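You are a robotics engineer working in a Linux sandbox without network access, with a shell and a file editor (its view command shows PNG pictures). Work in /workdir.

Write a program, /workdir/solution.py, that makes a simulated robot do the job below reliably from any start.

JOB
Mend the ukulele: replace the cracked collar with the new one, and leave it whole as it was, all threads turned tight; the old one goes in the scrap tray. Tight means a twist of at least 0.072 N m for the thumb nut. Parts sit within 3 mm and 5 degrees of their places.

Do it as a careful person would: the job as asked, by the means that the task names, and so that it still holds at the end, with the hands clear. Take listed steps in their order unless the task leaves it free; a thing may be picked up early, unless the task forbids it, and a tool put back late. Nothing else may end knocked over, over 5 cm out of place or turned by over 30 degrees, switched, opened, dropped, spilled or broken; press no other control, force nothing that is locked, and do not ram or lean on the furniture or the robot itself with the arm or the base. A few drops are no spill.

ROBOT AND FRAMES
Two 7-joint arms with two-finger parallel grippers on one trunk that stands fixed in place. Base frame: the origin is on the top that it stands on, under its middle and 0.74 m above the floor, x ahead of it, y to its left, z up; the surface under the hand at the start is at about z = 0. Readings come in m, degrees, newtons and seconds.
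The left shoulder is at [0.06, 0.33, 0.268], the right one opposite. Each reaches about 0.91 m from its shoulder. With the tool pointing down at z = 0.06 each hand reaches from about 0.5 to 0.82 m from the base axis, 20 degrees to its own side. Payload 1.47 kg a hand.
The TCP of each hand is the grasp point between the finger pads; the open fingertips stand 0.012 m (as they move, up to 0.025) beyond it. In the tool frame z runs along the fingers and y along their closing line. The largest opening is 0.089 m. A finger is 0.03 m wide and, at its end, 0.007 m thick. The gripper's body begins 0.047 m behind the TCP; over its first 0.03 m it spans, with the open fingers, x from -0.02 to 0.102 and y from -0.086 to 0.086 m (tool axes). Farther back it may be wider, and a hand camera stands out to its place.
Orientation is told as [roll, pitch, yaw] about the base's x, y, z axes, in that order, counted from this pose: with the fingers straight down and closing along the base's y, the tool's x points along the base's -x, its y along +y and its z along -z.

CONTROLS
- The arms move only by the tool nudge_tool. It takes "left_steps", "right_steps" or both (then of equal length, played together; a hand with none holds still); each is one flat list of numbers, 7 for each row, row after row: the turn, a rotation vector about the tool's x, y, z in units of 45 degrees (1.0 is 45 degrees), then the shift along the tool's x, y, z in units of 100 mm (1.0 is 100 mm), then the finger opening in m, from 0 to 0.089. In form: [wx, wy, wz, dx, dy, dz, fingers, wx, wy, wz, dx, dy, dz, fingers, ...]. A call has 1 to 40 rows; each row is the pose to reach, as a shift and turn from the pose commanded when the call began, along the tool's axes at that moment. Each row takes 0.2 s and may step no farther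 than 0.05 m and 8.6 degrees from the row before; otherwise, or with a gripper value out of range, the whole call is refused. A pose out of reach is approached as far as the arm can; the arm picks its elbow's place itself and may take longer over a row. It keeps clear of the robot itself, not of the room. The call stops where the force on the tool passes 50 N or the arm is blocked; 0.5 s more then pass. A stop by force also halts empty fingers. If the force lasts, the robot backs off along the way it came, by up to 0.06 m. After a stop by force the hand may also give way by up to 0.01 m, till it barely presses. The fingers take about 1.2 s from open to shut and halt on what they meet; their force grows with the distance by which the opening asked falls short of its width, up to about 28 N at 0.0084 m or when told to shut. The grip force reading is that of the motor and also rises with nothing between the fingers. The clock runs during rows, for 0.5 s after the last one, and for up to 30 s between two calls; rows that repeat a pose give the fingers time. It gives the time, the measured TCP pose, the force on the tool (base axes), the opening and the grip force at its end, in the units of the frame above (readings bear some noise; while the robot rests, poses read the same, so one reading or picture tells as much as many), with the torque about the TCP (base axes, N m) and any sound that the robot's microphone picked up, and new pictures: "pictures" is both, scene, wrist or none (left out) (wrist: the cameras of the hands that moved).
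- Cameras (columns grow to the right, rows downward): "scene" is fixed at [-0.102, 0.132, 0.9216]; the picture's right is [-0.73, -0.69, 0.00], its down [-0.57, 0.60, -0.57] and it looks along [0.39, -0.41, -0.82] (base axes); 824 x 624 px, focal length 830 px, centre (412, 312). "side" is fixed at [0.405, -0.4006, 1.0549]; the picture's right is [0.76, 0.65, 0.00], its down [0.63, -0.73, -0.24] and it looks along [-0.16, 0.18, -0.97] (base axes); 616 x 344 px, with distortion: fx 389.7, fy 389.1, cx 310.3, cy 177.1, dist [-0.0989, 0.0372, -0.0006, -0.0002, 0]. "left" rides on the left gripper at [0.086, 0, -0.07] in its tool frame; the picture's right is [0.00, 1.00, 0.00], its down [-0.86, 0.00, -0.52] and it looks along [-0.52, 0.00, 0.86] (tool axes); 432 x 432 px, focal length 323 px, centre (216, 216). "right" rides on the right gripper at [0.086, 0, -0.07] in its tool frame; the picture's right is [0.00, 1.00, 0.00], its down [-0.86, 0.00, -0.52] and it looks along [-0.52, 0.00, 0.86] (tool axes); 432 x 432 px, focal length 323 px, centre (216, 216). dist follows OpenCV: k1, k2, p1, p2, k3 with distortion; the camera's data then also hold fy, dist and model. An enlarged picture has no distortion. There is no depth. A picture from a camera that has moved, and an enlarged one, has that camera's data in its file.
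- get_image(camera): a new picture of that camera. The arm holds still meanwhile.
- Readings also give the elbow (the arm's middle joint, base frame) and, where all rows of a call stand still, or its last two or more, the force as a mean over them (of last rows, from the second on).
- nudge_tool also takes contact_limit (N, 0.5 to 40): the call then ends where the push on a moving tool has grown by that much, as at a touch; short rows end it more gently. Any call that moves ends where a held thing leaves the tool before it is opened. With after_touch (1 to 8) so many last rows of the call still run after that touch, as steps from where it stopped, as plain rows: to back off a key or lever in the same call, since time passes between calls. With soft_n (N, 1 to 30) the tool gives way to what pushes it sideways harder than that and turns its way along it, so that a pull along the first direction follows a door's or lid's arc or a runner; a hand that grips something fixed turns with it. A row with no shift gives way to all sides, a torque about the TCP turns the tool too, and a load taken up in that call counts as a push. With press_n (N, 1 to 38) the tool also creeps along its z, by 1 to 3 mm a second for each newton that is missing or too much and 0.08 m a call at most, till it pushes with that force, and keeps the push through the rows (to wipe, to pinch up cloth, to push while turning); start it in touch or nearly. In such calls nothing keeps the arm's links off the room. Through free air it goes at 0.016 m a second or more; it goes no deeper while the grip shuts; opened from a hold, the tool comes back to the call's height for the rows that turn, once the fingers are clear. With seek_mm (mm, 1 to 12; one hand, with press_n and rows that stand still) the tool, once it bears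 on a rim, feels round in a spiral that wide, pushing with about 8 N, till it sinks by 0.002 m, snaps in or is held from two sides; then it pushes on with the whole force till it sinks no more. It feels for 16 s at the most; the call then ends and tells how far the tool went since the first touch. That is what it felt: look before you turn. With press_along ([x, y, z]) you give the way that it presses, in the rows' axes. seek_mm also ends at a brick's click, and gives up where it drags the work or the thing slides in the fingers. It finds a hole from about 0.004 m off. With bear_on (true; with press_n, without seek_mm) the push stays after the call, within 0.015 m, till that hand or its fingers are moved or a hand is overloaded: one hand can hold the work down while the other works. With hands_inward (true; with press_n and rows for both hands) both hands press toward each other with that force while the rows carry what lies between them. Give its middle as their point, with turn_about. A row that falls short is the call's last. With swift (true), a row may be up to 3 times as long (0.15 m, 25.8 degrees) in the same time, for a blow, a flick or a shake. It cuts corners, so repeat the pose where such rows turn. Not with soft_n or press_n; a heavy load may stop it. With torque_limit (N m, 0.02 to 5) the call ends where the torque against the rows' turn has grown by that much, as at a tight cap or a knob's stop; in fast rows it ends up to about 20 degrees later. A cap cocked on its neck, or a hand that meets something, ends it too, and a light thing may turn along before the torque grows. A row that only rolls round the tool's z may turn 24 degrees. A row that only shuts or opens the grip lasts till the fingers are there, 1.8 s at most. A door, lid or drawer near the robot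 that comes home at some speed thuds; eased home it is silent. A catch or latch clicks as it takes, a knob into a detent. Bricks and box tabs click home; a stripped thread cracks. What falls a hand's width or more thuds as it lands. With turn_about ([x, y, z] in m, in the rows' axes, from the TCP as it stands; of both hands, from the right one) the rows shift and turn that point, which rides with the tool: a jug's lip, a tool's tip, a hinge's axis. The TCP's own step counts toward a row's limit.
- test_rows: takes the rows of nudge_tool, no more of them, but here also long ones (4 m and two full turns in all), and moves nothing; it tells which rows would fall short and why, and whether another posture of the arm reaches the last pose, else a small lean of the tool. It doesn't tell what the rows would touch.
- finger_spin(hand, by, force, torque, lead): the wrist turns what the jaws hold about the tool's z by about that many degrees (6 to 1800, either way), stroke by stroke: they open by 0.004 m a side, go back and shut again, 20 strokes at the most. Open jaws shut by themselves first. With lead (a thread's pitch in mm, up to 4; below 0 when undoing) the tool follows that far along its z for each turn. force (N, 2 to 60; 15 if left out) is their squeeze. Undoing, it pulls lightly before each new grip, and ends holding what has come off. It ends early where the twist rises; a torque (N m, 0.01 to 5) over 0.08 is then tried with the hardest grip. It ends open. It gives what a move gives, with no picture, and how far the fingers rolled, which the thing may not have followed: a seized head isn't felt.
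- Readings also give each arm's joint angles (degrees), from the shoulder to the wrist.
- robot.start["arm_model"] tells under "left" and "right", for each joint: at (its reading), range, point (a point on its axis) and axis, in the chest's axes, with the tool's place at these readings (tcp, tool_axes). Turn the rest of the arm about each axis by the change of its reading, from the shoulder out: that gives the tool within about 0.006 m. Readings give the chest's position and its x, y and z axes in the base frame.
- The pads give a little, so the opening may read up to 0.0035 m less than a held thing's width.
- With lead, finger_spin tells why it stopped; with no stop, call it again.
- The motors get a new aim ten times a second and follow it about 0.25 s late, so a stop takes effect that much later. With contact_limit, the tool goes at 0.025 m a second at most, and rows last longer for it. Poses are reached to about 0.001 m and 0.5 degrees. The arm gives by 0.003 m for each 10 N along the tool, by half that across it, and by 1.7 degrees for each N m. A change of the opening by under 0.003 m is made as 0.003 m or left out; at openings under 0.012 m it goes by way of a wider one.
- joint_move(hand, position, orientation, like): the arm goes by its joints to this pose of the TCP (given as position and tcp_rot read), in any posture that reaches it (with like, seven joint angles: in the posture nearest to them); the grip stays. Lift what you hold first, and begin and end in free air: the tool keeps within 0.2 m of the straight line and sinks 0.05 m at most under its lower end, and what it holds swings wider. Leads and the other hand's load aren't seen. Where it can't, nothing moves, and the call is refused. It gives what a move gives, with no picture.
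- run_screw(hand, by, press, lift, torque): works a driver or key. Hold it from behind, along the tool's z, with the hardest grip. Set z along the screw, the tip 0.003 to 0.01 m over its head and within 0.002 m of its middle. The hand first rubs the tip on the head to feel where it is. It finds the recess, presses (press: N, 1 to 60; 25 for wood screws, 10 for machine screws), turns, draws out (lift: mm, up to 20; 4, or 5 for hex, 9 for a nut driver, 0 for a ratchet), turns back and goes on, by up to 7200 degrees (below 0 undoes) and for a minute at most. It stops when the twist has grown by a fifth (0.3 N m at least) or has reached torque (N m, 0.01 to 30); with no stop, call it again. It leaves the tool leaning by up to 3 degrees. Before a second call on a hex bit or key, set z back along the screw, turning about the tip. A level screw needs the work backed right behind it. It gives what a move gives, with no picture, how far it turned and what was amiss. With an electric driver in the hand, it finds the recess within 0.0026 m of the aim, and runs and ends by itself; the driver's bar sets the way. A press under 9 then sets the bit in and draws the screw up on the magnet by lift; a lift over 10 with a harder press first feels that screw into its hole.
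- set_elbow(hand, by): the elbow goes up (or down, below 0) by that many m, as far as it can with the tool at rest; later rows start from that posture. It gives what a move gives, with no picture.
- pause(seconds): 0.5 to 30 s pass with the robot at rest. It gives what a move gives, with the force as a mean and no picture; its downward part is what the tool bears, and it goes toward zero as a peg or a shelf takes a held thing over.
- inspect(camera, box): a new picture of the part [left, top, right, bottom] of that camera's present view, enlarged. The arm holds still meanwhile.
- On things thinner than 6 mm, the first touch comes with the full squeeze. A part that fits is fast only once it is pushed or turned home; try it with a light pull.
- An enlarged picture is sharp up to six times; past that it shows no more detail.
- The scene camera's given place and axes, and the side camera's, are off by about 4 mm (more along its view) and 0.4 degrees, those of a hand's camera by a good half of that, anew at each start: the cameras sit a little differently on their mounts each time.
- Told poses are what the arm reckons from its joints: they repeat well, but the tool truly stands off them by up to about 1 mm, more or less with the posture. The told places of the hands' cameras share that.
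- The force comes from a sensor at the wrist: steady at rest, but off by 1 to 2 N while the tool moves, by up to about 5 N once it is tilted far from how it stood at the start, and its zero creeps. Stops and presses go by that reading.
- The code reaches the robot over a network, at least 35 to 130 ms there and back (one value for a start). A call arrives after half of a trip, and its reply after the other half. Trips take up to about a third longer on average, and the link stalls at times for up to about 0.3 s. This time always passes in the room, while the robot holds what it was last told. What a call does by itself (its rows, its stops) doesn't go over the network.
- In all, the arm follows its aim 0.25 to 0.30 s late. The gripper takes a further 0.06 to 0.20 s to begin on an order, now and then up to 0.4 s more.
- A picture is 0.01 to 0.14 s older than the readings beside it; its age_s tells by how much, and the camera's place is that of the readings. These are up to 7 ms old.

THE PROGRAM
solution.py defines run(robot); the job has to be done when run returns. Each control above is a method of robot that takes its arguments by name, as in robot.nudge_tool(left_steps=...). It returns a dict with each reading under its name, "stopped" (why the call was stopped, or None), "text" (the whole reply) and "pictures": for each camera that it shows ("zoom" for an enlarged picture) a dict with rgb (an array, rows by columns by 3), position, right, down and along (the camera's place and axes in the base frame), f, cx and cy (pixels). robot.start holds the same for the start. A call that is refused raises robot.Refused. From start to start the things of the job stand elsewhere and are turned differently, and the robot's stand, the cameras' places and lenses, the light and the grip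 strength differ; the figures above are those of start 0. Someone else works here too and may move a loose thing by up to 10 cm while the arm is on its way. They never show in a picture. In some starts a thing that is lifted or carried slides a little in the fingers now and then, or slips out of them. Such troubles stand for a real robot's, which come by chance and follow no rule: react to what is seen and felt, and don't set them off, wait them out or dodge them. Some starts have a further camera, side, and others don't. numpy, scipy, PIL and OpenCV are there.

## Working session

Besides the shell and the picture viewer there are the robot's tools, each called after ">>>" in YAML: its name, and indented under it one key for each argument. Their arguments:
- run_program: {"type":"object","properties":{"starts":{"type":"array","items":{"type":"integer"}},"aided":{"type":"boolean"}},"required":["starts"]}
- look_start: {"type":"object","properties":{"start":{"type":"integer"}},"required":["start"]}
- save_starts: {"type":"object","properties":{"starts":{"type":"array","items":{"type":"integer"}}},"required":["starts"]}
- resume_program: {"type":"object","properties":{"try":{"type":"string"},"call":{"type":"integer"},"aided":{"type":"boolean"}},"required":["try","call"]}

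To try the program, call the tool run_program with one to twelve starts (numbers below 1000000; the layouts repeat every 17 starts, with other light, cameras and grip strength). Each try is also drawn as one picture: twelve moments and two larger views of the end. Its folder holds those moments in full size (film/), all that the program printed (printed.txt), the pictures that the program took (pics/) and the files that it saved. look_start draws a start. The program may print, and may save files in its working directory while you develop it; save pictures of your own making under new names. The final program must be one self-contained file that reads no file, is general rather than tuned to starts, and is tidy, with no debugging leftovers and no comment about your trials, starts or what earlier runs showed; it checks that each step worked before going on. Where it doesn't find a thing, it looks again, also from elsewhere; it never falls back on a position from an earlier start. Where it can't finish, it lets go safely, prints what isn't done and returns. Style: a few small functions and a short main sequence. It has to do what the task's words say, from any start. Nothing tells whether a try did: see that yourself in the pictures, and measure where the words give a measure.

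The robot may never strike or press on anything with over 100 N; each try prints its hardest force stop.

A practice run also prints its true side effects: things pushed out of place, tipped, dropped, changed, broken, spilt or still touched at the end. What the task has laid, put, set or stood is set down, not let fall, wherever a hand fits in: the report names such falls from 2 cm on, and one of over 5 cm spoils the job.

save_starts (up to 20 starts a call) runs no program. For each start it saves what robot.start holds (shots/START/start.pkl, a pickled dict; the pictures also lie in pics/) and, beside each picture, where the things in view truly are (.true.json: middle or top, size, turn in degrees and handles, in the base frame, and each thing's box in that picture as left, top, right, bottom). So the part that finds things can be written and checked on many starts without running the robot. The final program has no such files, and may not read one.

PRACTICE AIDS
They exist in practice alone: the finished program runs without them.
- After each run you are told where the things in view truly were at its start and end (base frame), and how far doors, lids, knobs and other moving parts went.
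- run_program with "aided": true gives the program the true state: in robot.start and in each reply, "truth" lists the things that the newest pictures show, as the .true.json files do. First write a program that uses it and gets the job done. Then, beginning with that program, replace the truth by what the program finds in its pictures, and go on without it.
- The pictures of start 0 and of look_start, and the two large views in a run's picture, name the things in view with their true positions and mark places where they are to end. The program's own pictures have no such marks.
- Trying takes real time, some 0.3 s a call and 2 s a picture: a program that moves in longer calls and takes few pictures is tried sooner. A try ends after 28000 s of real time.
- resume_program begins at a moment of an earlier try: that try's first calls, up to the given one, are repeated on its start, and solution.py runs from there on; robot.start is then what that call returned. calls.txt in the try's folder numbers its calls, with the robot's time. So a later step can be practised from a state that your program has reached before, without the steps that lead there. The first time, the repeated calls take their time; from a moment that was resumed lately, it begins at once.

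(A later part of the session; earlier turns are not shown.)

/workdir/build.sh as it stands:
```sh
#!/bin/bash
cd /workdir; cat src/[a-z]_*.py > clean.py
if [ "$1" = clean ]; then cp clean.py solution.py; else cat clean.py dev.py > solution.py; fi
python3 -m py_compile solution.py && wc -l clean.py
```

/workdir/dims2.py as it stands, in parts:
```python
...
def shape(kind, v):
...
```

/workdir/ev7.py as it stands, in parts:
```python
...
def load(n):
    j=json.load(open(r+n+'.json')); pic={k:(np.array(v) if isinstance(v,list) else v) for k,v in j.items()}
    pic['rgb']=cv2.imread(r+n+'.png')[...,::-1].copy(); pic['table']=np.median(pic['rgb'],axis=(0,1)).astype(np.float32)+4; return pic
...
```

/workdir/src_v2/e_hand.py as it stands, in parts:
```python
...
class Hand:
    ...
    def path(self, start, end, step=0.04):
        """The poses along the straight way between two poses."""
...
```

>>> run_program:
  starts: [757769,819974,673435,492726,678843,313040,866261,408267,500157,682061,335382,788995]

```text
start 757769: the program ran to its end; ended at 685 s after 238 calls; force stops 0; side effects: none; picture: runs/062_start757769/film.png
truly, at the start (base frame, m): collar middle [0.235, -0.008, 0.009], turned -112.0 degrees; peg button middle [0.294, -0.171, 0.06], turned -90.0 degrees; collar middle [0.336, -0.171, 0.047], turned -90.0 degrees; peg button middle [0.336, -0.171, 0.06], turned -90.0 degrees; collar middle [0.294, -0.12, 0.047], turned -90.0 degrees; peg button middle [0.294, -0.12, 0.06], turned -90.0 degrees; collar middle [0.336, -0.12, 0.047], turned -90.0 degrees; peg button middle [0.336, -0.12, 0.06], turned -90.0 degrees; thumb nut middle [0.294, -0.171, 0.073], turned -90.0 degrees; thumb nut middle [0.336, -0.171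, 0.073], turned -90.0 degrees; thumb nut middle [0.294, -0.12, 0.073], turned -90.0 degrees; thumb nut middle [0.336, -0.12, 0.073], turned -90.0 degrees; cracked collar middle [0.294, -0.171, 0.047], turned -90.0 degrees; koa scrap top [0.423, -0.076, 0.004], turned 95.0 degrees; scrap tray middle [0.423, -0.076, 0.01], turned 95.0 degrees; leaflet middle [0.609, -0.13, 0.133], turned -97.0 degrees
truly, at the end (base frame, m): collar middle [0.294, -0.171, 0.047], turned -98.0 degrees; peg button middle [0.294, -0.171, 0.06], turned -90.0 degrees; collar middle [0.336, -0.171, 0.047], turned -90.0 degrees; peg button middle [0.336, -0.171, 0.06], turned -90.0 degrees; collar middle [0.294, -0.12, 0.047], turned -90.0 degrees; peg button middle [0.294, -0.12, 0.06], turned -90.0 degrees; collar middle [0.336, -0.12, 0.047], turned -90.0 degrees; peg button middle [0.336, -0.12, 0.06], turned -90.0 degrees; thumb nut middle [0.294, -0.171, 0.073], turned 62.0 degrees; thumb nut middle [0.336, -0.171, 0.073], turned -90.0 degrees; thumb nut middle [0.294, -0.12, 0.073], turned -90.0 degrees; thumb nut middle [0.336, -0.12, 0.073], turned -90.0 degrees; cracked collar middle [0.424, -0.076, 0.009], turned 106.0 degrees; koa scrap top [0.423, -0.076, 0.004], turned 95.0 degrees; wax tin middle [0.355, -0.755, 0.017], turned -102.0 degrees; blue tray middle [0.235, -0.008, 0.005], turned -112.0 degrees

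start 819974: the program ran to its end; ended at 675 s after 238 calls; force stops 0; side effects: none; picture: runs/062_start819974/film.png
truly, at the start (base frame, m): collar middle [0.161, 0.063, 0.009], turned -108.0 degrees; peg button middle [0.294, -0.171, 0.06], turned -90.0 degrees; collar middle [0.336, -0.171, 0.047], turned -90.0 degrees; peg button middle [0.336, -0.171, 0.06], turned -90.0 degrees; collar middle [0.294, -0.12, 0.047], turned -90.0 degrees; peg button middle [0.294, -0.12, 0.06], turned -90.0 degrees; collar middle [0.336, -0.12, 0.047], turned -90.0 degrees; peg button middle [0.336, -0.12, 0.06], turned -90.0 degrees; thumb nut middle [0.294, -0.171, 0.073], turned -90.0 degrees; thumb nut middle [0.336, -0.171, 0.073], turned -90.0 degrees; thumb nut middle [0.294, -0.12, 0.073], turned -90.0 degrees; thumb nut middle [0.336, -0.12, 0.073], turned -90.0 degrees; cracked collar middle [0.294, -0.171, 0.047], turned -90.0 degrees; koa scrap top [0.354, 0.079, 0.004], turned -72.0 degrees; leaflet middle [0.569, -0.171, 0.133], turned -89.0 degrees; scrap tray middle [0.354, 0.079, 0.01], turned -72.0 degrees
truly, at the end (base frame, m): collar middle [0.294, -0.171, 0.047], turned 66.0 degrees; peg button middle [0.294, -0.171, 0.06], turned -90.0 degrees; collar middle [0.336, -0.171, 0.047], turned -90.0 degrees; peg button middle [0.336, -0.171, 0.06], turned -90.0 degrees; collar middle [0.294, -0.12, 0.047], turned -90.0 degrees; peg button middle [0.294, -0.12, 0.06], turned -90.0 degrees; collar middle [0.336, -0.12, 0.047], turned -90.0 degrees; peg button middle [0.336, -0.12, 0.06], turned -90.0 degrees; thumb nut middle [0.294, -0.171, 0.073], turned 72.0 degrees; thumb nut middle [0.336, -0.171, 0.073], turned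 -90.0 degrees; thumb nut middle [0.294, -0.12, 0.073], turned -90.0 degrees; thumb nut middle [0.336, -0.12, 0.073], turned -90.0 degrees; cracked collar middle [0.354, 0.08, 0.009], turned -64.0 degrees; koa scrap top [0.354, 0.079, 0.004], turned -72.0 degrees; wax tin middle [0.355, -0.755, 0.017], turned -102.0 degrees; scrap tray middle [0.354, 0.079, 0.01], turned -72.0 degrees

start 673435: the program ran to its end; ended at 716 s after 251 calls; force stops 0; side effects: none; picture: runs/062_start673435/film.png
truly, at the start (base frame, m): collar middle [0.217, -0.077, 0.009], turned -128.0 degrees; peg button middle [0.294, -0.171, 0.06], turned -90.0 degrees; collar middle [0.336, -0.171, 0.047], turned -90.0 degrees; peg button middle [0.336, -0.171, 0.06], turned -90.0 degrees; collar middle [0.294, -0.12, 0.047], turned -90.0 degrees; peg button middle [0.294, -0.12, 0.06], turned -90.0 degrees; collar middle [0.336, -0.12, 0.047], turned -90.0 degrees; peg button middle [0.336, -0.12, 0.06], turned -90.0 degrees; thumb nut middle [0.294, -0.171, 0.073], turned -90.0 degrees; thumb nut middle [0.336, -0.171, 0.073], turned -90.0 degrees; thumb nut middle [0.294, -0.12, 0.073], turned -90.0 degrees; thumb nut middle [0.336, -0.12, 0.073], turned -90.0 degrees; cracked collar middle [0.294, -0.171, 0.047], turned -90.0 degrees; koa scrap top [0.449, -0.04, 0.004], turned -30.0 degrees; scrap tray middle [0.449, -0.04, 0.01], turned -30.0 degrees; leaflet middle [0.645, -0.186, 0.133], turned -92.0 degrees
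truly, at the end (base frame, m): collar middle [0.294, -0.172, 0.047], turned -99.0 degrees; peg button middle [0.294, -0.171, 0.06], turned -91.0 degrees; collar middle [0.336, -0.171, 0.047], turned -90.0 degrees; peg button middle [0.336, -0.171, 0.06], turned -90.0 degrees; collar middle [0.294, -0.12, 0.047], turned -90.0 degrees; peg button middle [0.294, -0.12, 0.06], turned -90.0 degrees; collar middle [0.336, -0.12, 0.047], turned -90.0 degrees; peg button middle [0.336, -0.12, 0.06], turned -90.0 degrees; thumb nut middle [0.294, -0.171, 0.073], turned -4.0 degrees; thumb nut middle [0.336, -0.171, 0.073], turned -90.0 degrees; thumb nut middle [0.294, -0.12, 0.073], turned -90.0 degrees; thumb nut middle [0.336, -0.12, 0.073], turned -90.0 degrees; cracked collar middle [0.449, -0.04, 0.009], turned -30.0 degrees; koa scrap top [0.449, -0.04, 0.004], turned -30.0 degrees; wax tin middle [0.355, -0.755, 0.017], turned -102.0 degrees; blue tray middle [0.217, -0.077, 0.005], turned -128.0 degrees
put_on: the peg button is no longer there

start 492726: the program ran to its end; ended at 696 s after 238 calls; force stops 0; side effects: none; picture: runs/062_start492726/film.png
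truly, at the start (base frame, m): collar middle [0.227, 0.018, 0.009], turned -113.0 degrees; peg button middle [0.244, -0.171, 0.06], turned -90.0 degrees; collar middle [0.286, -0.171, 0.047], turned -90.0 degrees; peg button middle [0.286, -0.171, 0.06], turned -90.0 degrees; collar middle [0.244, -0.12, 0.047], turned -90.0 degrees; peg button middle [0.244, -0.12, 0.06], turned -90.0 degrees; collar middle [0.286, -0.12, 0.047], turned -90.0 degrees; peg button middle [0.286, -0.12, 0.06], turned -90.0 degrees; thumb nut middle [0.244, -0.171, 0.073], turned -90.0 degrees; thumb nut middle [0.286, -0.171, 0.073], turned -90.0 degrees; thumb nut middle [0.244, -0.12, 0.073], turned -90.0 degrees; thumb nut middle [0.286, -0.12, 0.073], turned -90.0 degrees; cracked collar middle [0.244, -0.171, 0.047], turned -90.0 degrees; koa scrap top [0.409, 0.04, 0.004], turned -121.0 degrees; scrap tray middle [0.409, 0.04, 0.01], turned -121.0 degrees; leaflet middle [0.586, -0.287, 0.133], turned -88.0 degrees
truly, at the end (base frame, m): collar middle [0.244, -0.171, 0.047], turned -100.0 degrees; peg button middle [0.244, -0.171, 0.06], turned -90.0 degrees; collar middle [0.286, -0.171, 0.047], turned -90.0 degrees; peg button middle [0.286, -0.171, 0.06], turned -90.0 degrees; collar middle [0.244, -0.12, 0.047], turned -90.0 degrees; peg button middle [0.244, -0.12, 0.06], turned -90.0 degrees; collar middle [0.286, -0.12, 0.047], turned -90.0 degrees; peg button middle [0.286, -0.12, 0.06], turned -90.0 degrees; thumb nut middle [0.244, -0.171, 0.073], turned 80.0 degrees; thumb nut middle [0.286, -0.171, 0.073], turned -90.0 degrees; thumb nut middle [0.244, -0.12, 0.073], turned -90.0 degrees; thumb nut middle [0.286, -0.12, 0.073], turned -90.0 degrees; cracked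 collar middle [0.409, 0.039, 0.009], turned 59.0 degrees; koa scrap top [0.409, 0.04, 0.004], turned -121.0 degrees; wax tin middle [0.305, -0.755, 0.017], turned -102.0 degrees; blue tray middle [0.227, 0.018, 0.005], turned -113.0 degrees

start 678843: the program ran to its end; ended at 686 s after 236 calls; force stops 0; side effects: none; picture: runs/062_start678843/film.png
truly, at the start (base frame, m): collar middle [0.202, 0.02, 0.009], turned -88.0 degrees; peg button middle [0.294, -0.171, 0.06], turned -90.0 degrees; collar middle [0.336, -0.171, 0.047], turned -90.0 degrees; peg button middle [0.336, -0.171, 0.06], turned -90.0 degrees; collar middle [0.294, -0.12, 0.047], turned -90.0 degrees; peg button middle [0.294, -0.12, 0.06], turned -90.0 degrees; collar middle [0.336, -0.12, 0.047], turned -90.0 degrees; peg button middle [0.336, -0.12, 0.06], turned -90.0 degrees; thumb nut middle [0.294, -0.171, 0.073], turned -90.0 degrees; thumb nut middle [0.336, -0.171, 0.073], turned -90.0 degrees; thumb nut middle [0.294, -0.12, 0.073], turned -90.0 degrees; thumb nut middle [0.336, -0.12, 0.073], turned -90.0 degrees; cracked collar middle [0.294, -0.171, 0.047], turned -90.0 degrees; koa scrap top [0.39, 0.06, 0.004], turned -125.0 degrees; scrap tray middle [0.39, 0.06, 0.01], turned -125.0 degrees; leaflet middle [0.596, -0.243, 0.133], turned -94.0 degrees
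truly, at the end (base frame, m): collar middle [0.294, -0.171, 0.047], turned -71.0 degrees; peg button middle [0.294, -0.171, 0.06], turned -90.0 degrees; collar middle [0.336, -0.171, 0.047], turned -90.0 degrees; peg button middle [0.336, -0.171, 0.06], turned -90.0 degrees; collar middle [0.294, -0.12, 0.047], turned -90.0 degrees; peg button middle [0.294, -0.12, 0.06], turned -90.0 degrees; collar middle [0.336, -0.12, 0.047], turned -90.0 degrees; peg button middle [0.336, -0.12, 0.06], turned -90.0 degrees; thumb nut middle [0.294, -0.171, 0.073], turned 66.0 degrees; thumb nut middle [0.336, -0.171, 0.073], turned -90.0 degrees; thumb nut middle [0.294, -0.12, 0.073], turned -90.0 degrees; thumb nut middle [0.336, -0.12, 0.073], turned -90.0 degrees; cracked collar middle [0.39, 0.059, 0.009], turned 19.0 degrees; koa scrap top [0.39, 0.06, 0.004], turned -125.0 degrees; wax tin middle [0.355, -0.755, 0.017], turned -102.0 degrees; blue tray middle [0.202, 0.02, 0.005], turned -88.0 degrees

start 313040: the program ran to its end; ended at 714 s after 240 calls; force stops 0; side effects: none; picture: runs/062_start313040/film.png
truly, at the start (base frame, m): collar middle [0.133, -0.217, 0.009], turned -64.0 degrees; peg button middle [0.258, -0.196, 0.06], turned -45.0 degrees; collar middle [0.288, -0.166, 0.047], turned -45.0 degrees; peg button middle [0.288, -0.166, 0.06], turned -45.0 degrees; collar middle [0.222, -0.16, 0.047], turned -45.0 degrees; peg button middle [0.222, -0.16, 0.06], turned -45.0 degrees; collar middle [0.252, -0.13, 0.047], turned -45.0 degrees; peg button middle [0.252, -0.13, 0.06], turned -45.0 degrees; thumb nut middle [0.258, -0.196, 0.073], turned -45.0 degrees; thumb nut middle [0.288, -0.166, 0.073], turned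 -45.0 degrees; thumb nut middle [0.222, -0.16, 0.073], turned -45.0 degrees; thumb nut middle [0.252, -0.13, 0.073], turned -45.0 degrees; cracked collar middle [0.258, -0.196, 0.047], turned -45.0 degrees; koa scrap top [0.182, -0.029, 0.004], turned 62.0 degrees; leaflet middle [0.536, -0.045, 0.133], turned -35.0 degrees; scrap tray middle [0.182, -0.029, 0.01], turned 62.0 degrees
truly, at the end (base frame, m): collar middle [0.258, -0.196, 0.047], turned 124.0 degrees; peg button middle [0.258, -0.196, 0.06], turned -45.0 degrees; collar middle [0.288, -0.166, 0.047], turned -45.0 degrees; peg button middle [0.288, -0.166, 0.06], turned -45.0 degrees; collar middle [0.222, -0.16, 0.047], turned -45.0 degrees; peg button middle [0.222, -0.16, 0.06], turned -45.0 degrees; collar middle [0.252, -0.13, 0.047], turned -45.0 degrees; peg button middle [0.252, -0.13, 0.06], turned -45.0 degrees; thumb nut middle [0.258, -0.196, 0.073], turned -67.0 degrees; thumb nut middle [0.288, -0.166, 0.073], turned -45.0 degrees; thumb nut middle [0.222, -0.16, 0.073], turned -45.0 degrees; thumb nut middle [0.252, -0.13, 0.073], turned -45.0 degrees; cracked collar middle [0.18, -0.028, 0.009], turned -112.0 degrees; koa scrap top [0.182, -0.029, 0.004], turned 62.0 degrees; leaflet middle [0.536, -0.045, 0.133], turned -35.0 degrees; scrap tray middle [0.182, -0.029, 0.01], turned 62.0 degrees

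start 866261: the program ran to its end; ended at 731 s after 253 calls; force stops 0; side effects: none; picture: runs/062_start866261/film.png
truly, at the start (base frame, m): collar middle [0.215, 0.111, 0.009], turned -70.0 degrees; peg button middle [0.244, -0.121, 0.06], turned -90.0 degrees; collar middle [0.286, -0.121, 0.047], turned -90.0 degrees; peg button middle [0.286, -0.121, 0.06], turned -90.0 degrees; collar middle [0.244, -0.07, 0.047], turned -90.0 degrees; peg button middle [0.244, -0.07, 0.06], turned -90.0 degrees; collar middle [0.286, -0.07, 0.047], turned -90.0 degrees; peg button middle [0.286, -0.07, 0.06], turned -90.0 degrees; thumb nut middle [0.244, -0.121, 0.073], turned -90.0 degrees; thumb nut middle [0.286, -0.121, 0.073], turned -90.0 degrees; thumb nut middle [0.244, -0.07, 0.073], turned -90.0 degrees; thumb nut middle [0.286, -0.07, 0.073], turned -90.0 degrees; cracked collar middle [0.244, -0.121, 0.047], turned -90.0 degrees; koa scrap top [0.372, 0.068, 0.004], turned -110.0 degrees; leaflet middle [0.557, -0.123, 0.133], turned -93.0 degrees; scrap tray middle [0.372, 0.068, 0.01], turned -110.0 degrees
truly, at the end (base frame, m): collar middle [0.244, -0.121, 0.047], turned -75.0 degrees; peg button middle [0.244, -0.121, 0.06], turned -91.0 degrees; collar middle [0.286, -0.121, 0.047], turned -90.0 degrees; peg button middle [0.286, -0.121, 0.06], turned -90.0 degrees; collar middle [0.244, -0.07, 0.047], turned -90.0 degrees; peg button middle [0.244, -0.07, 0.06], turned -90.0 degrees; collar middle [0.286, -0.07, 0.047], turned -90.0 degrees; peg button middle [0.286, -0.07, 0.06], turned -90.0 degrees; thumb nut middle [0.244, -0.121, 0.073], turned 83.0 degrees; thumb nut middle [0.286, -0.121, 0.073], turned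 -90.0 degrees; thumb nut middle [0.244, -0.07, 0.073], turned -90.0 degrees; thumb nut middle [0.286, -0.07, 0.073], turned -90.0 degrees; cracked collar middle [0.371, 0.067, 0.009], turned -105.0 degrees; koa scrap top [0.372, 0.068, 0.004], turned -110.0 degrees; wax tin middle [0.305, -0.705, 0.017], turned -102.0 degrees; scrap tray middle [0.372, 0.068, 0.01], turned -110.0 degrees
put_on: the peg button is no longer there

start 408267: the program ran to its end; ended at 1051 s after 346 calls; force stops 0; side effects: none; picture: runs/062_start408267/film.png
truly, at the start (base frame, m): collar middle [0.059, -0.14, 0.009], turned -67.0 degrees; peg button middle [0.258, -0.196, 0.06], turned -45.0 degrees; collar middle [0.288, -0.166, 0.047], turned -45.0 degrees; peg button middle [0.288, -0.166, 0.06], turned -45.0 degrees; collar middle [0.222, -0.16, 0.047], turned -45.0 degrees; peg button middle [0.222, -0.16, 0.06], turned -45.0 degrees; collar middle [0.252, -0.13, 0.047], turned -45.0 degrees; peg button middle [0.252, -0.13, 0.06], turned -45.0 degrees; thumb nut middle [0.258, -0.196, 0.073], turned -45.0 degrees; thumb nut middle [0.288, -0.166, 0.073], turned -45.0 degrees; thumb nut middle [0.222, -0.16, 0.073], turned -45.0 degrees; thumb nut middle [0.252, -0.13, 0.073], turned -45.0 degrees; cracked collar middle [0.258, -0.196, 0.047], turned -45.0 degrees; koa scrap top [0.191, -0.019, 0.004], turned 31.0 degrees; leaflet middle [0.473, 0.055, 0.133], turned -45.0 degrees; scrap tray middle [0.191, -0.019, 0.01], turned 31.0 degrees
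truly, at the end (base frame, m): collar middle [0.258, -0.196, 0.047], turned -119.0 degrees; peg button middle [0.258, -0.196, 0.06], turned -45.0 degrees; collar middle [0.288, -0.166, 0.047], turned -45.0 degrees; peg button middle [0.288, -0.166, 0.06], turned -45.0 degrees; collar middle [0.222, -0.16, 0.047], turned -45.0 degrees; peg button middle [0.222, -0.16, 0.06], turned -45.0 degrees; collar middle [0.252, -0.13, 0.047], turned -45.0 degrees; peg button middle [0.252, -0.13, 0.06], turned -45.0 degrees; thumb nut middle [0.258, -0.196, 0.073], turned -55.0 degrees; thumb nut middle [0.288, -0.166, 0.073], turned -45.0 degrees; thumb nut middle [0.222, -0.16, 0.073], turned -45.0 degrees; thumb nut middle [0.252, -0.13, 0.073], turned -45.0 degrees; cracked collar middle [0.191, -0.018, 0.009], turned 114.0 degrees; koa scrap top [0.191, -0.019, 0.004], turned 31.0 degrees; leaflet middle [0.477, 0.059, 0.133], turned -45.0 degrees; scrap tray middle [0.191, -0.019, 0.01], turned 31.0 degrees
put_on: the peg button is no longer there
put_on: the peg button slipped out
put_on: something is in the way of the fingers

start 500157: the program ran to its end; ended at 703 s after 238 calls; force stops 0; side effects: none; picture: runs/062_start500157/film.png
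truly, at the start (base frame, m): collar middle [0.323, 0.044, 0.009], turned -112.0 degrees; peg button middle [0.294, -0.171, 0.06], turned -90.0 degrees; collar middle [0.336, -0.171, 0.047], turned -90.0 degrees; peg button middle [0.336, -0.171, 0.06], turned -90.0 degrees; collar middle [0.294, -0.12, 0.047], turned -90.0 degrees; peg button middle [0.294, -0.12, 0.06], turned -90.0 degrees; collar middle [0.336, -0.12, 0.047], turned -90.0 degrees; peg button middle [0.336, -0.12, 0.06], turned -90.0 degrees; thumb nut middle [0.294, -0.171, 0.073], turned -90.0 degrees; thumb nut middle [0.336, -0.171, 0.073], turned -90.0 degrees; thumb nut middle [0.294, -0.12, 0.073], turned -90.0 degrees; thumb nut middle [0.336, -0.12, 0.073], turned -90.0 degrees; cracked collar middle [0.294, -0.171, 0.047], turned -90.0 degrees; koa scrap top [0.094, -0.136, 0.004], turned -75.0 degrees; blue tray middle [0.323, 0.044, 0.005], turned -112.0 degrees; leaflet middle [0.593, -0.091, 0.133], turned -75.0 degrees
truly, at the end (base frame, m): collar middle [0.294, -0.171, 0.047], turned -117.0 degrees; peg button middle [0.294, -0.171, 0.06], turned -90.0 degrees; collar middle [0.336, -0.171, 0.047], turned -90.0 degrees; peg button middle [0.336, -0.171, 0.06], turned -90.0 degrees; collar middle [0.294, -0.12, 0.047], turned -90.0 degrees; peg button middle [0.294, -0.12, 0.06], turned -90.0 degrees; collar middle [0.336, -0.12, 0.047], turned -90.0 degrees; peg button middle [0.336, -0.12, 0.06], turned -90.0 degrees; thumb nut middle [0.294, -0.171, 0.073], turned 54.0 degrees; thumb nut middle [0.336, -0.171, 0.073], turned -90.0 degrees; thumb nut middle [0.294, -0.12, 0.073], turned -90.0 degrees; thumb nut middle [0.336, -0.12, 0.073], turned -90.0 degrees; cracked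 collar middle [0.094, -0.137, 0.009], turned 114.0 degrees; koa scrap top [0.094, -0.136, 0.004], turned -75.0 degrees; wax tin middle [0.355, -0.755, 0.017], turned -102.0 degrees; blue tray middle [0.323, 0.044, 0.005], turned -112.0 degrees

start 682061: the program ran to its end; ended at 688 s after 235 calls; force stops 0; side effects: none; picture: runs/062_start682061/film.png
truly, at the start (base frame, m): collar middle [0.196, 0.102, 0.009], turned -113.0 degrees; peg button middle [0.194, -0.121, 0.06], turned -90.0 degrees; collar middle [0.236, -0.121, 0.047], turned -90.0 degrees; peg button middle [0.236, -0.121, 0.06], turned -90.0 degrees; collar middle [0.194, -0.07, 0.047], turned -90.0 degrees; peg button middle [0.194, -0.07, 0.06], turned -90.0 degrees; collar middle [0.236, -0.07, 0.047], turned -90.0 degrees; peg button middle [0.236, -0.07, 0.06], turned -90.0 degrees; thumb nut middle [0.194, -0.121, 0.073], turned -90.0 degrees; thumb nut middle [0.236, -0.121, 0.073], turned -90.0 degrees; thumb nut middle [0.194, -0.07, 0.073], turned -90.0 degrees; thumb nut middle [0.236, -0.07, 0.073], turned -90.0 degrees; cracked collar middle [0.194, -0.121, 0.047], turned -90.0 degrees; koa scrap top [0.309, -0.085, 0.004], turned -4.0 degrees; leaflet middle [0.53, -0.21, 0.133], turned -84.0 degrees; scrap tray middle [0.309, -0.085, 0.01], turned -4.0 degrees
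truly, at the end (base frame, m): collar middle [0.194, -0.122, 0.047], turned -84.0 degrees; peg button middle [0.194, -0.121, 0.06], turned -89.0 degrees; collar middle [0.236, -0.121, 0.047], turned -90.0 degrees; peg button middle [0.236, -0.121, 0.06], turned -90.0 degrees; collar middle [0.194, -0.07, 0.047], turned -90.0 degrees; peg button middle [0.194, -0.07, 0.06], turned -90.0 degrees; collar middle [0.236, -0.07, 0.047], turned -90.0 degrees; peg button middle [0.236, -0.07, 0.06], turned -90.0 degrees; thumb nut middle [0.194, -0.121, 0.073], turned -111.0 degrees; thumb nut middle [0.236, -0.121, 0.073], turned -90.0 degrees; thumb nut middle [0.194, -0.07, 0.073], turned -90.0 degrees; thumb nut middle [0.236, -0.07, 0.073], turned -90.0 degrees; cracked collar middle [0.308, -0.085, 0.009], turned 121.0 degrees; koa scrap top [0.309, -0.085, 0.004], turned -4.0 degrees; scrap tray middle [0.309, -0.085, 0.01], turned -4.0 degrees; wax tin middle [0.255, -0.705, 0.017], turned -102.0 degrees

start 335382: the program ran to its end; ended at 753 s after 240 calls; force stops 0; side effects: none; picture: runs/062_start335382/film.png
truly, at the start (base frame, m): collar middle [0.287, 0.066, 0.009], turned -95.0 degrees; peg button middle [0.194, -0.171, 0.06], turned -90.0 degrees; collar middle [0.236, -0.171, 0.047], turned -90.0 degrees; peg button middle [0.236, -0.171, 0.06], turned -90.0 degrees; collar middle [0.194, -0.12, 0.047], turned -90.0 degrees; peg button middle [0.194, -0.12, 0.06], turned -90.0 degrees; collar middle [0.236, -0.12, 0.047], turned -90.0 degrees; peg button middle [0.236, -0.12, 0.06], turned -90.0 degrees; thumb nut middle [0.194, -0.171, 0.073], turned -90.0 degrees; thumb nut middle [0.236, -0.171, 0.073],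 turned -90.0 degrees; thumb nut middle [0.194, -0.12, 0.073], turned -90.0 degrees; thumb nut middle [0.236, -0.12, 0.073], turned -90.0 degrees; cracked collar middle [0.194, -0.171, 0.047], turned -90.0 degrees; koa scrap top [0.344, -0.117, 0.004], turned 71.0 degrees; scrap tray middle [0.344, -0.117, 0.01], turned 71.0 degrees; leaflet middle [0.532, -0.248, 0.133], turned -95.0 degrees
truly, at the end (base frame, m): collar middle [0.194, -0.171, 0.047], turned -100.0 degrees; peg button middle [0.194, -0.171, 0.06], turned -90.0 degrees; collar middle [0.236, -0.171, 0.047], turned -90.0 degrees; peg button middle [0.236, -0.171, 0.06], turned -90.0 degrees; collar middle [0.194, -0.12, 0.047], turned -90.0 degrees; peg button middle [0.194, -0.12, 0.06], turned -90.0 degrees; collar middle [0.236, -0.12, 0.047], turned -90.0 degrees; peg button middle [0.236, -0.12, 0.06], turned -90.0 degrees; thumb nut middle [0.194, -0.171, 0.073], turned -119.0 degrees; thumb nut middle [0.236, -0.171, 0.073], turned -90.0 degrees; thumb nut middle [0.194, -0.12, 0.073], turned -90.0 degrees; thumb nut middle [0.236, -0.12, 0.073], turned -90.0 degrees; cracked collar middle [0.344, -0.118, 0.009], turned 71.0 degrees; koa scrap top [0.344, -0.117, 0.004], turned 71.0 degrees; scrap tray middle [0.344, -0.117, 0.01], turned 71.0 degrees; wax tin middle [0.255, -0.755, 0.017], turned -102.0 degrees

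start 788995: the program ran to its end; ended at 688 s after 246 calls; force stops 0; side effects: none; picture: runs/062_start788995/film.png
truly, at the start (base frame, m): collar middle [0.15, 0.015, 0.009], turned -77.0 degrees; peg button middle [0.244, -0.171, 0.06], turned -90.0 degrees; collar middle [0.286, -0.171, 0.047], turned -90.0 degrees; peg button middle [0.286, -0.171, 0.06], turned -90.0 degrees; collar middle [0.244, -0.12, 0.047], turned -90.0 degrees; peg button middle [0.244, -0.12, 0.06], turned -90.0 degrees; collar middle [0.286, -0.12, 0.047], turned -90.0 degrees; peg button middle [0.286, -0.12, 0.06], turned -90.0 degrees; thumb nut middle [0.244, -0.171, 0.073], turned -90.0 degrees; thumb nut middle [0.286, -0.171, 0.073], turned -90.0 degrees; thumb nut middle [0.244, -0.12, 0.073], turned -90.0 degrees; thumb nut middle [0.286, -0.12, 0.073], turned -90.0 degrees; cracked collar middle [0.244, -0.171, 0.047], turned -90.0 degrees; koa scrap top [0.377, -0.194, 0.004], turned 90.0 degrees; leaflet middle [0.551, -0.207, 0.133], turned -96.0 degrees; scrap tray middle [0.377, -0.194, 0.01], turned 90.0 degrees
truly, at the end (base frame, m): collar middle [0.244, -0.171, 0.047], turned 67.0 degrees; peg button middle [0.244, -0.171, 0.06], turned -90.0 degrees; collar middle [0.286, -0.171, 0.047], turned -90.0 degrees; peg button middle [0.286, -0.171, 0.06], turned -90.0 degrees; collar middle [0.244, -0.12, 0.047], turned -90.0 degrees; peg button middle [0.244, -0.12, 0.06], turned -90.0 degrees; collar middle [0.286, -0.12, 0.047], turned -90.0 degrees; peg button middle [0.286, -0.12, 0.06], turned -90.0 degrees; thumb nut middle [0.244, -0.171, 0.073], turned -2.0 degrees; thumb nut middle [0.286, -0.171, 0.073], turned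 -90.0 degrees; thumb nut middle [0.244, -0.12, 0.073], turned -90.0 degrees; thumb nut middle [0.286, -0.12, 0.073], turned -90.0 degrees; cracked collar middle [0.375, -0.195, 0.009], turned 104.0 degrees; koa scrap top [0.377, -0.194, 0.004], turned 90.0 degrees; wax tin middle [0.305, -0.755, 0.017], turned -102.0 degrees; scrap tray middle [0.377, -0.194, 0.01], turned 90.0 degrees
```

```bash
cd /workdir; ls runs/062_start408267 runs/062_start408267/film; cat runs/062_start408267/printed.txt; head -5 runs/062_start408267/calls.txt | cut -c1-300; wc -l runs/062_start408267/calls.txt
```

```text
runs/062_start408267:
calls.txt
film
film.png
pics
printed.txt
solution.py

runs/062_start408267/film:
00_0s.png
01_17s.png
02_44s.png
03_113s.png
04_275s.png
05_328s.png
06_407s.png
07_484s.png
08_623s.png
09_738s.png
10_927s.png
11_1051s.png
put_on: the peg button is no longer there
put_on: the peg button slipped out
put_on: something is in the way of the fingers
1 2.8 s joint_move
2 2.9 s test_rows
3 4.2 s joint_move
4 5.3 s nudge_tool
5 5.4 s get_image
346 runs/062_start408267/calls.txt
```

View /workdir/runs/062_start408267/film.png

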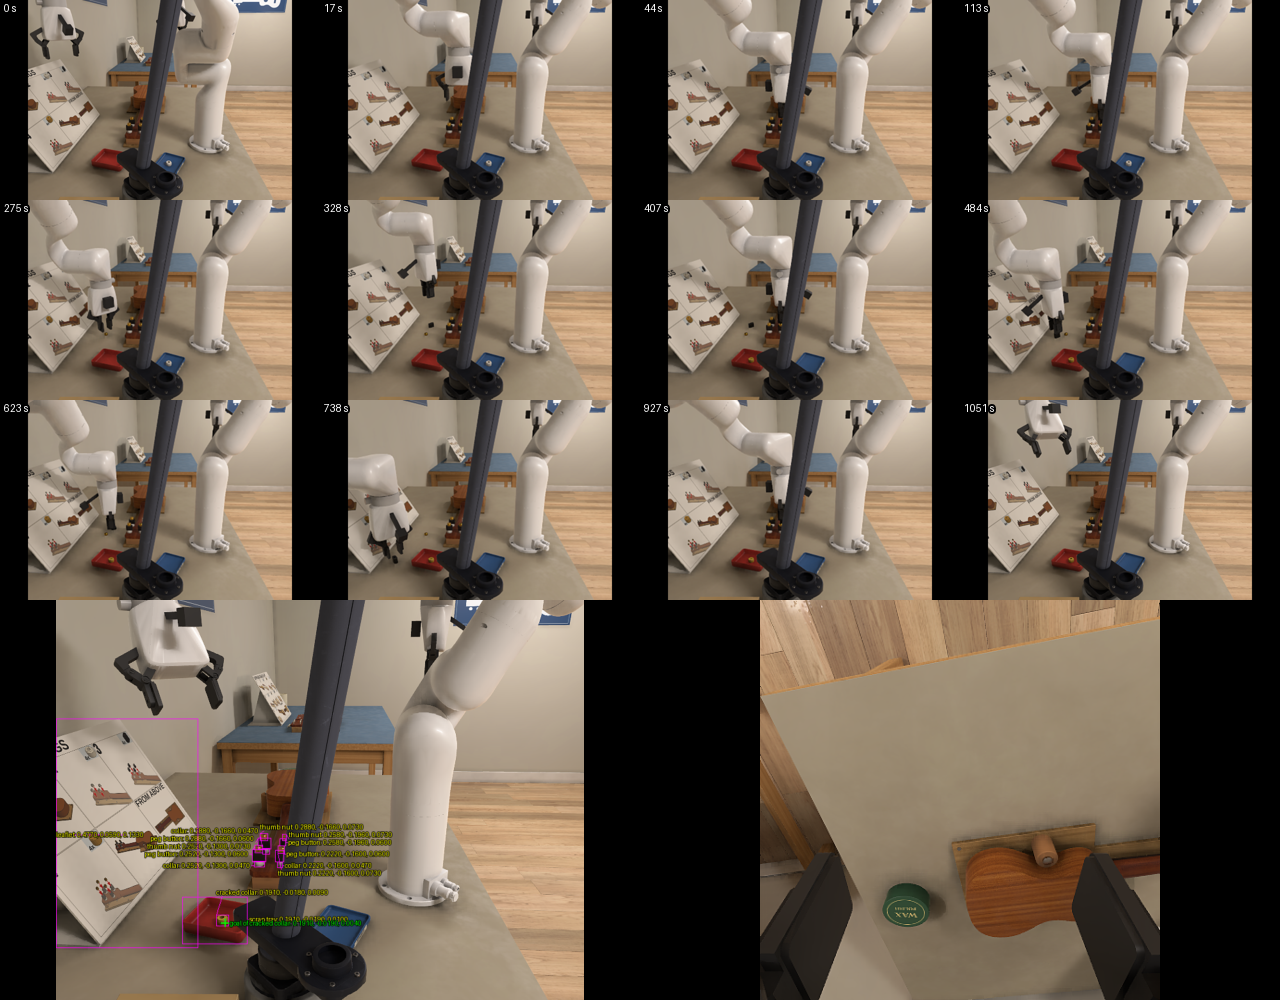

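```bash
cd /workdir && awk '$2>480 && $2<860' runs/062_start408267/calls.txt | tr '\n' ';' | sed 's/ s / /g; s/nudge_tool/n/g; s/joint_move/JM/g; s/test_rows/t/g; s/inspect/i/g; s/get_image/g/g' | cut -c1-3000; ./build.sh
```

```text
173 484.0 n;174 484.1 i;175 489.2 n;176 490.9 n;177 493.8 n;178 494.8 n;179 497.0 JM;180 498.6 n;181 499.7 n;182 499.8 t;183 505.2 JM;184 507.1 n;185 507.2 g;186 507.4 i;187 516.7 i;188 527.4 n;189 527.5 i;190 534.0 n;191 534.2 t;192 537.6 JM;193 538.7 n;194 538.8 i;195 551.4 n;196 552.9 n;197 553.0 t;198 556.4 JM;199 558.3 n;200 558.4 g;201 558.6 i;202 568.8 n;203 568.9 i;204 575.4 n;205 575.7 t;206 577.6 JM;207 578.6 n;208 578.8 i;209 591.1 n;210 591.3 i;211 601.7 n;212 603.4 n;213 606.2 n;214 607.5 t;215 608.6 n;216 613.5 JM;217 614.5 n;218 615.6 n;219 621.1 n;220 623.4 n;221 624.9 n;222 626.1 n;223 627.6 n;224 627.7 t;225 633.4 JM;226 635.7 n;227 635.8 g;228 636.0 i;229 647.4 n;230 647.5 i;231 655.2 n;232 655.5 t;233 659.4 JM;234 661.0 n;235 661.2 i;236 673.5 n;237 673.6 i;238 684.1 n;239 685.8 n;240 688.7 n;241 689.3 t;242 690.4 n;243 693.6 JM;244 694.6 n;245 696.9 n;246 702.4 n;247 704.2 n;248 705.7 n;249 707.0 n;250 709.3 n;251 709.4 t;252 715.5 JM;253 717.3 n;254 717.5 g;255 717.6 i;256 723.0 n;257 723.1 i;258 726.8 n;259 727.0 t;260 729.1 JM;261 730.7 n;262 730.9 i;263 737.8 n;264 737.9 i;265 742.6 n;266 744.3 n;267 747.2 n;268 747.3 t;269 748.4 n;270 754.0 JM;271 755.2 n;272 755.4 i;273 759.5 n;274 762.2 n;275 769.8 n;276 771.2 n;277 772.7 n;278 772.8 i;279 776.4 n;280 776.5 t;281 777.6 n;282 783.2 JM;283 785.3 n;284 785.4 g;285 785.6 i;286 790.5 n;287 790.6 i;288 792.1 n;289 792.4 t;290 796.8 JM;291 798.5 n;292 798.6 i;293 803.1 n;294 803.2 i;295 805.6 n;296 807.3 n;297 810.2 n;298 811.3 n;299 814.4 JM;300 815.7 n;301 815.8 i;302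 817.4 n;303 818.8 n;304 827.9 n;305 829.3 n;306 830.8 n;307 830.9 i;308 832.5 n;309 833.5 n;310 834.5 JM;311 835.7 n;312 835.8 i;313 837.7 n;
814 clean.py
```

>>> run_program:
  starts: [408267]
  aided: true

```text
start 408267: the program ran to its end; ended at 714 s after 236 calls; force stops 0; side effects: none; picture: runs/063_start408267/film.png
truly, at the start (base frame, m): collar middle [0.059, -0.14, 0.009], turned -67.0 degrees; peg button middle [0.258, -0.196, 0.06], turned -45.0 degrees; collar middle [0.288, -0.166, 0.047], turned -45.0 degrees; peg button middle [0.288, -0.166, 0.06], turned -45.0 degrees; collar middle [0.222, -0.16, 0.047], turned -45.0 degrees; peg button middle [0.222, -0.16, 0.06], turned -45.0 degrees; collar middle [0.252, -0.13, 0.047], turned -45.0 degrees; peg button middle [0.252, -0.13, 0.06], turned -45.0 degrees; thumb nut middle [0.258, -0.196, 0.073], turned -45.0 degrees; thumb nut middle [0.288, -0.166, 0.073], turned -45.0 degrees; thumb nut middle [0.222, -0.16, 0.073], turned -45.0 degrees; thumb nut middle [0.252, -0.13, 0.073], turned -45.0 degrees; cracked collar middle [0.258, -0.196, 0.047], turned -45.0 degrees; koa scrap top [0.191, -0.019, 0.004], turned 31.0 degrees; leaflet middle [0.473, 0.055, 0.133], turned -45.0 degrees; scrap tray middle [0.191, -0.019, 0.01], turned 31.0 degrees
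truly, at the end (base frame, m): collar middle [0.258, -0.196, 0.047], turned -97.0 degrees; peg button middle [0.258, -0.196, 0.06], turned -46.0 degrees; collar middle [0.288, -0.166, 0.047], turned -45.0 degrees; peg button middle [0.288, -0.166, 0.06], turned -45.0 degrees; collar middle [0.222, -0.16, 0.047], turned -45.0 degrees; peg button middle [0.222, -0.16, 0.06], turned -45.0 degrees; collar middle [0.252, -0.13, 0.047], turned -45.0 degrees; peg button middle [0.252, -0.13, 0.06], turned -45.0 degrees; thumb nut middle [0.258, -0.196, 0.073], turned 125.0 degrees; thumb nut middle [0.288, -0.166, 0.073], turned -45.0 degrees; thumb nut middle [0.222, -0.16, 0.073], turned -45.0 degrees; thumb nut middle [0.252, -0.13, 0.073], turned -45.0 degrees; cracked collar middle [0.191, -0.019, 0.009], turned -138.0 degrees; koa scrap top [0.191, -0.019, 0.004], turned 31.0 degrees; leaflet middle [0.473, 0.055, 0.133], turned -45.0 degrees; scrap tray middle [0.191, -0.019, 0.01], turned 31.0 degrees
```

```bash
cd /workdir && cp solution_v6.py solution.py && python3 - <<'E'
import cv2, glob, json, numpy as np, os
fs=sorted(glob.glob('runs/062_start408267/film/*.png')); a=cv2.imread(fs[0]); print(a.shape)
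H,W=a.shape[:2]
for f in fs:
    b=cv2.imread(f)
    box=(slice(int(H*.62),int(H*.9)),slice(0,int(W*.12)))
    s,_=cv2.phaseCorrelate(np.float32(a[box].mean(2)),np.float32(b[box].mean(2)))
    print(os.path.basename(f), np.round(s,2), round(float(np.abs(a[box].astype(int)-b[box]).mean()),1))
js=sorted(glob.glob('runs/062_start408267/pics/*.json'))
for j in js[28:62]:
    d=json.load(open(j)); print(os.path.basename(j), np.round(d['position'],3), np.round(d['right'],2))
E
```

```text
(400, 640, 3)
00_0s.png [0. 0.] 0.0
01_17s.png [ 0.12 -0.05] 1.0
02_44s.png [ 0.13 -0.04] 0.9
03_113s.png [ 0.13 -0.05] 0.9
04_275s.png [ 0.12 -0.06] 2.1
05_328s.png [ 0.13 -0.05] 1.6
06_407s.png [ 0.13 -0.05] 0.9
07_484s.png [ 0.13 -0.07] 2.1
08_623s.png [-0.33  0.14] 4.9
09_738s.png [-0.37  0.11] 4.3
10_927s.png [-0.35  0.17] 3.8
11_1051s.png [-0.41  0.25] 3.7
128_zoom.json [0.266 0.025 0.131] [ 0.5  -0.87 -0.  ]
133_zoom.json [0.266 0.024 0.121] [ 0.5  -0.87  0.  ]
140_left.json [ 0.266 -0.049  0.436] [-0.  1. -0.]
141_zoom.json [ 0.266 -0.049  0.436] [-0.  1. -0.]
143_zoom.json [ 0.266 -0.01   0.436] [-0.  1. -0.]
148_zoom.json [ 0.041 -0.224  0.195] [-0.98  0.19 -0.  ]
151_zoom.json [ 0.044 -0.224  0.121] [-0.98  0.19 -0.  ]
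158_zoom.json [ 0.198 -0.255  0.188] [-0.71  0.71 -0.  ]
163_zoom.json [ 0.198 -0.257  0.159] [-0.71  0.7  -0.  ]
170_left.json [ 0.265 -0.05   0.435] [0. 1. 0.]
171_zoom.json [ 0.265 -0.05   0.435] [0. 1. 0.]
173_zoom.json [ 0.266 -0.009  0.436] [0. 1. 0.]
179_zoom.json [ 0.411 -0.054  0.195] [ 1. -0.  0.]
181_zoom.json [ 0.412 -0.054  0.122] [ 1. -0. -0.]
187_left.json [ 0.266 -0.05   0.436] [-0.  1.  0.]
188_zoom.json [ 0.266 -0.05   0.436] [-0.  1.  0.]
190_zoom.json [ 0.267 -0.01   0.436] [-0.  1.  0.]
195_zoom.json [0.37  0.029 0.195] [ 1. -0. -0.]
198_zoom.json [0.37  0.029 0.122] [ 1. -0. -0.]
209_left.json [ 0.266 -0.05   0.436] [ 0.  1. -0.]
210_zoom.json [ 0.266 -0.05   0.436] [ 0.  1. -0.]
211_zoom.json [ 0.266 -0.05   0.436] [ 0.  1. -0.]
214_zoom.json [ 0.266 -0.009  0.436] [ 0.  1. -0.]
219_zoom.json [ 0.411 -0.037  0.159] [-0.72 -0.69 -0.  ]
226_left.json [ 0.266 -0.05   0.435] [ 0.  1. -0.]
227_zoom.json [ 0.266 -0.05   0.435] [ 0.  1. -0.]
229_zoom.json [ 0.266 -0.009  0.436] [-0.  1. -0.]
234_zoom.json [ 0.263 -0.021  0.194] [-0.69  0.72 -0.  ]
237_zoom.json [ 0.262 -0.022  0.119] [-0.69  0.72 -0.  ]
255_left.json [ 0.266 -0.05   0.436] [0. 1. 0.]
256_zoom.json [ 0.266 -0.05   0.436] [0. 1. 0.]
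258_zoom.json [ 0.266 -0.01   0.436] [0. 1. 0.]
264_zoom.json [ 0.49  -0.184  0.16 ] [-0.41 -0.91 -0.  ]
266_zoom.json [ 0.491 -0.185  0.084] [-0.41 -0.91 -0.  ]
```

```bash
cd /workdir && cat > solution.py <<'E'
def run(robot):
    s = robot.start
    print(s.get('stopped'), s.get('left_position'), s.get('left_tcp_rot'), s.get('left_force'))
    print([(t['name'], t.get('centre')) for t in robot.get_image(camera='scene')['truth'] if t['name'] == 'leaflet'])
E
```

```text
(no output)
```

>>> resume_program:
  try: "062_start408267"
  call: 193
  aided: true

```text
start 408267: the program ran to its end; ended at 539 s after 1 calls; force stops 0; side effects: none; picture: runs/064_start408267/film.png
truly, at the start (base frame, m): collar middle [0.059, -0.14, 0.009], turned -67.0 degrees; peg button middle [0.258, -0.196, 0.06], turned -45.0 degrees; collar middle [0.288, -0.166, 0.047], turned -45.0 degrees; peg button middle [0.288, -0.166, 0.06], turned -45.0 degrees; collar middle [0.222, -0.16, 0.047], turned -45.0 degrees; peg button middle [0.222, -0.16, 0.06], turned -45.0 degrees; collar middle [0.252, -0.13, 0.047], turned -45.0 degrees; peg button middle [0.252, -0.13, 0.06], turned -45.0 degrees; thumb nut middle [0.258, -0.196, 0.073], turned -45.0 degrees; thumb nut middle [0.288, -0.166, 0.073], turned -45.0 degrees; thumb nut middle [0.222, -0.16, 0.073], turned -45.0 degrees; thumb nut middle [0.252, -0.13, 0.073], turned -45.0 degrees; cracked collar middle [0.258, -0.196, 0.047], turned -45.0 degrees; koa scrap top [0.191, -0.019, 0.004], turned 31.0 degrees; leaflet middle [0.473, 0.055, 0.133], turned -45.0 degrees; scrap tray middle [0.191, -0.019, 0.01], turned 31.0 degrees
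truly, at the end (base frame, m): collar middle [0.258, -0.196, 0.047], turned -120.0 degrees; peg button middle [0.332, 0.043, 0.006], turned -143.0 degrees; collar middle [0.288, -0.166, 0.047], turned -45.0 degrees; peg button middle [0.288, -0.166, 0.06], turned -45.0 degrees; collar middle [0.222, -0.16, 0.047], turned -45.0 degrees; peg button middle [0.222, -0.16, 0.06], turned -45.0 degrees; collar middle [0.252, -0.13, 0.047], turned -45.0 degrees; peg button middle [0.252, -0.13, 0.06], turned -45.0 degrees; thumb nut middle [0.361, -0.091, 0.005], turned 87.0 degrees; thumb nut middle [0.288, -0.166, 0.073], turned -45.0 degrees; thumb nut middle [0.222, -0.16, 0.073], turned -45.0 degrees; thumb nut middle [0.252, -0.13, 0.073], turned -45.0 degrees; cracked collar middle [0.191, -0.018, 0.009], turned 114.0 degrees; koa scrap top [0.191, -0.019, 0.004], turned 31.0 degrees; leaflet middle [0.473, 0.055, 0.133], turned -45.0 degrees; scrap tray middle [0.191, -0.019, 0.01], turned 31.0 degrees
None [0.3386, 0.0386, 0.123] [-0.1, -20.0, 133.7] [0.6, -0.2, 0.1]
[('leaflet', [0.473, 0.055, 0.133])]
```

>>> resume_program:
  try: "062_start408267"
  call: 195
  aided: true

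```text
start 408267: the program ran to its end; ended at 552 s after 1 calls; force stops 0; side effects: none; picture: runs/065_start408267/film.png
truly, at the start (base frame, m): collar middle [0.059, -0.14, 0.009], turned -67.0 degrees; peg button middle [0.258, -0.196, 0.06], turned -45.0 degrees; collar middle [0.288, -0.166, 0.047], turned -45.0 degrees; peg button middle [0.288, -0.166, 0.06], turned -45.0 degrees; collar middle [0.222, -0.16, 0.047], turned -45.0 degrees; peg button middle [0.222, -0.16, 0.06], turned -45.0 degrees; collar middle [0.252, -0.13, 0.047], turned -45.0 degrees; peg button middle [0.252, -0.13, 0.06], turned -45.0 degrees; thumb nut middle [0.258, -0.196, 0.073], turned -45.0 degrees; thumb nut middle [0.288, -0.166, 0.073], turned -45.0 degrees; thumb nut middle [0.222, -0.16, 0.073], turned -45.0 degrees; thumb nut middle [0.252, -0.13, 0.073], turned -45.0 degrees; cracked collar middle [0.258, -0.196, 0.047], turned -45.0 degrees; koa scrap top [0.191, -0.019, 0.004], turned 31.0 degrees; leaflet middle [0.473, 0.055, 0.133], turned -45.0 degrees; scrap tray middle [0.191, -0.019, 0.01], turned 31.0 degrees
truly, at the end (base frame, m): collar middle [0.258, -0.196, 0.047], turned -120.0 degrees; peg button middle [0.332, 0.043, 0.006], turned -143.0 degrees; collar middle [0.288, -0.166, 0.047], turned -45.0 degrees; peg button middle [0.288, -0.166, 0.06], turned -45.0 degrees; collar middle [0.222, -0.16, 0.047], turned -45.0 degrees; peg button middle [0.222, -0.16, 0.06], turned -45.0 degrees; collar middle [0.252, -0.13, 0.047], turned -45.0 degrees; peg button middle [0.252, -0.13, 0.06], turned -45.0 degrees; thumb nut middle [0.361, -0.091, 0.005], turned 87.0 degrees; thumb nut middle [0.288, -0.166, 0.073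], turned -45.0 degrees; thumb nut middle [0.222, -0.16, 0.073], turned -45.0 degrees; thumb nut middle [0.252, -0.13, 0.073], turned -45.0 degrees; cracked collar middle [0.191, -0.018, 0.009], turned 114.0 degrees; koa scrap top [0.191, -0.019, 0.004], turned 31.0 degrees; leaflet middle [0.477, 0.059, 0.133], turned -45.0 degrees; scrap tray middle [0.191, -0.019, 0.01], turned 31.0 degrees
stopped in row 17 (left hand): the force on the tool changed by as much as was asked; the commanded pose now lies on the row's line, as far along as the tool got [0.3389, 0.0363, 0.0507] [-1.1, -19.7, 133.9] [0.4, -0.2, 0.1]
[('leaflet', [0.477, 0.059, 0.133])]
```

```bash
cd /workdir && cp solution_v6.py solution.py && md5sum solution.py runs/062_start408267/solution.py
```

```text
a0ecd138e6fb67b513b2d2e4a94a2359  solution.py
a0ecd138e6fb67b513b2d2e4a94a2359  runs/062_start408267/solution.py
```

```bash
cd /workdir && python3 -c "print([n%17 for n in (425001,714003,918005,544007,969010)])"; md5sum solution.py
```

```text
[1, 3, 5, 7, 10]
a0ecd138e6fb67b513b2d2e4a94a2359  solution.py
```

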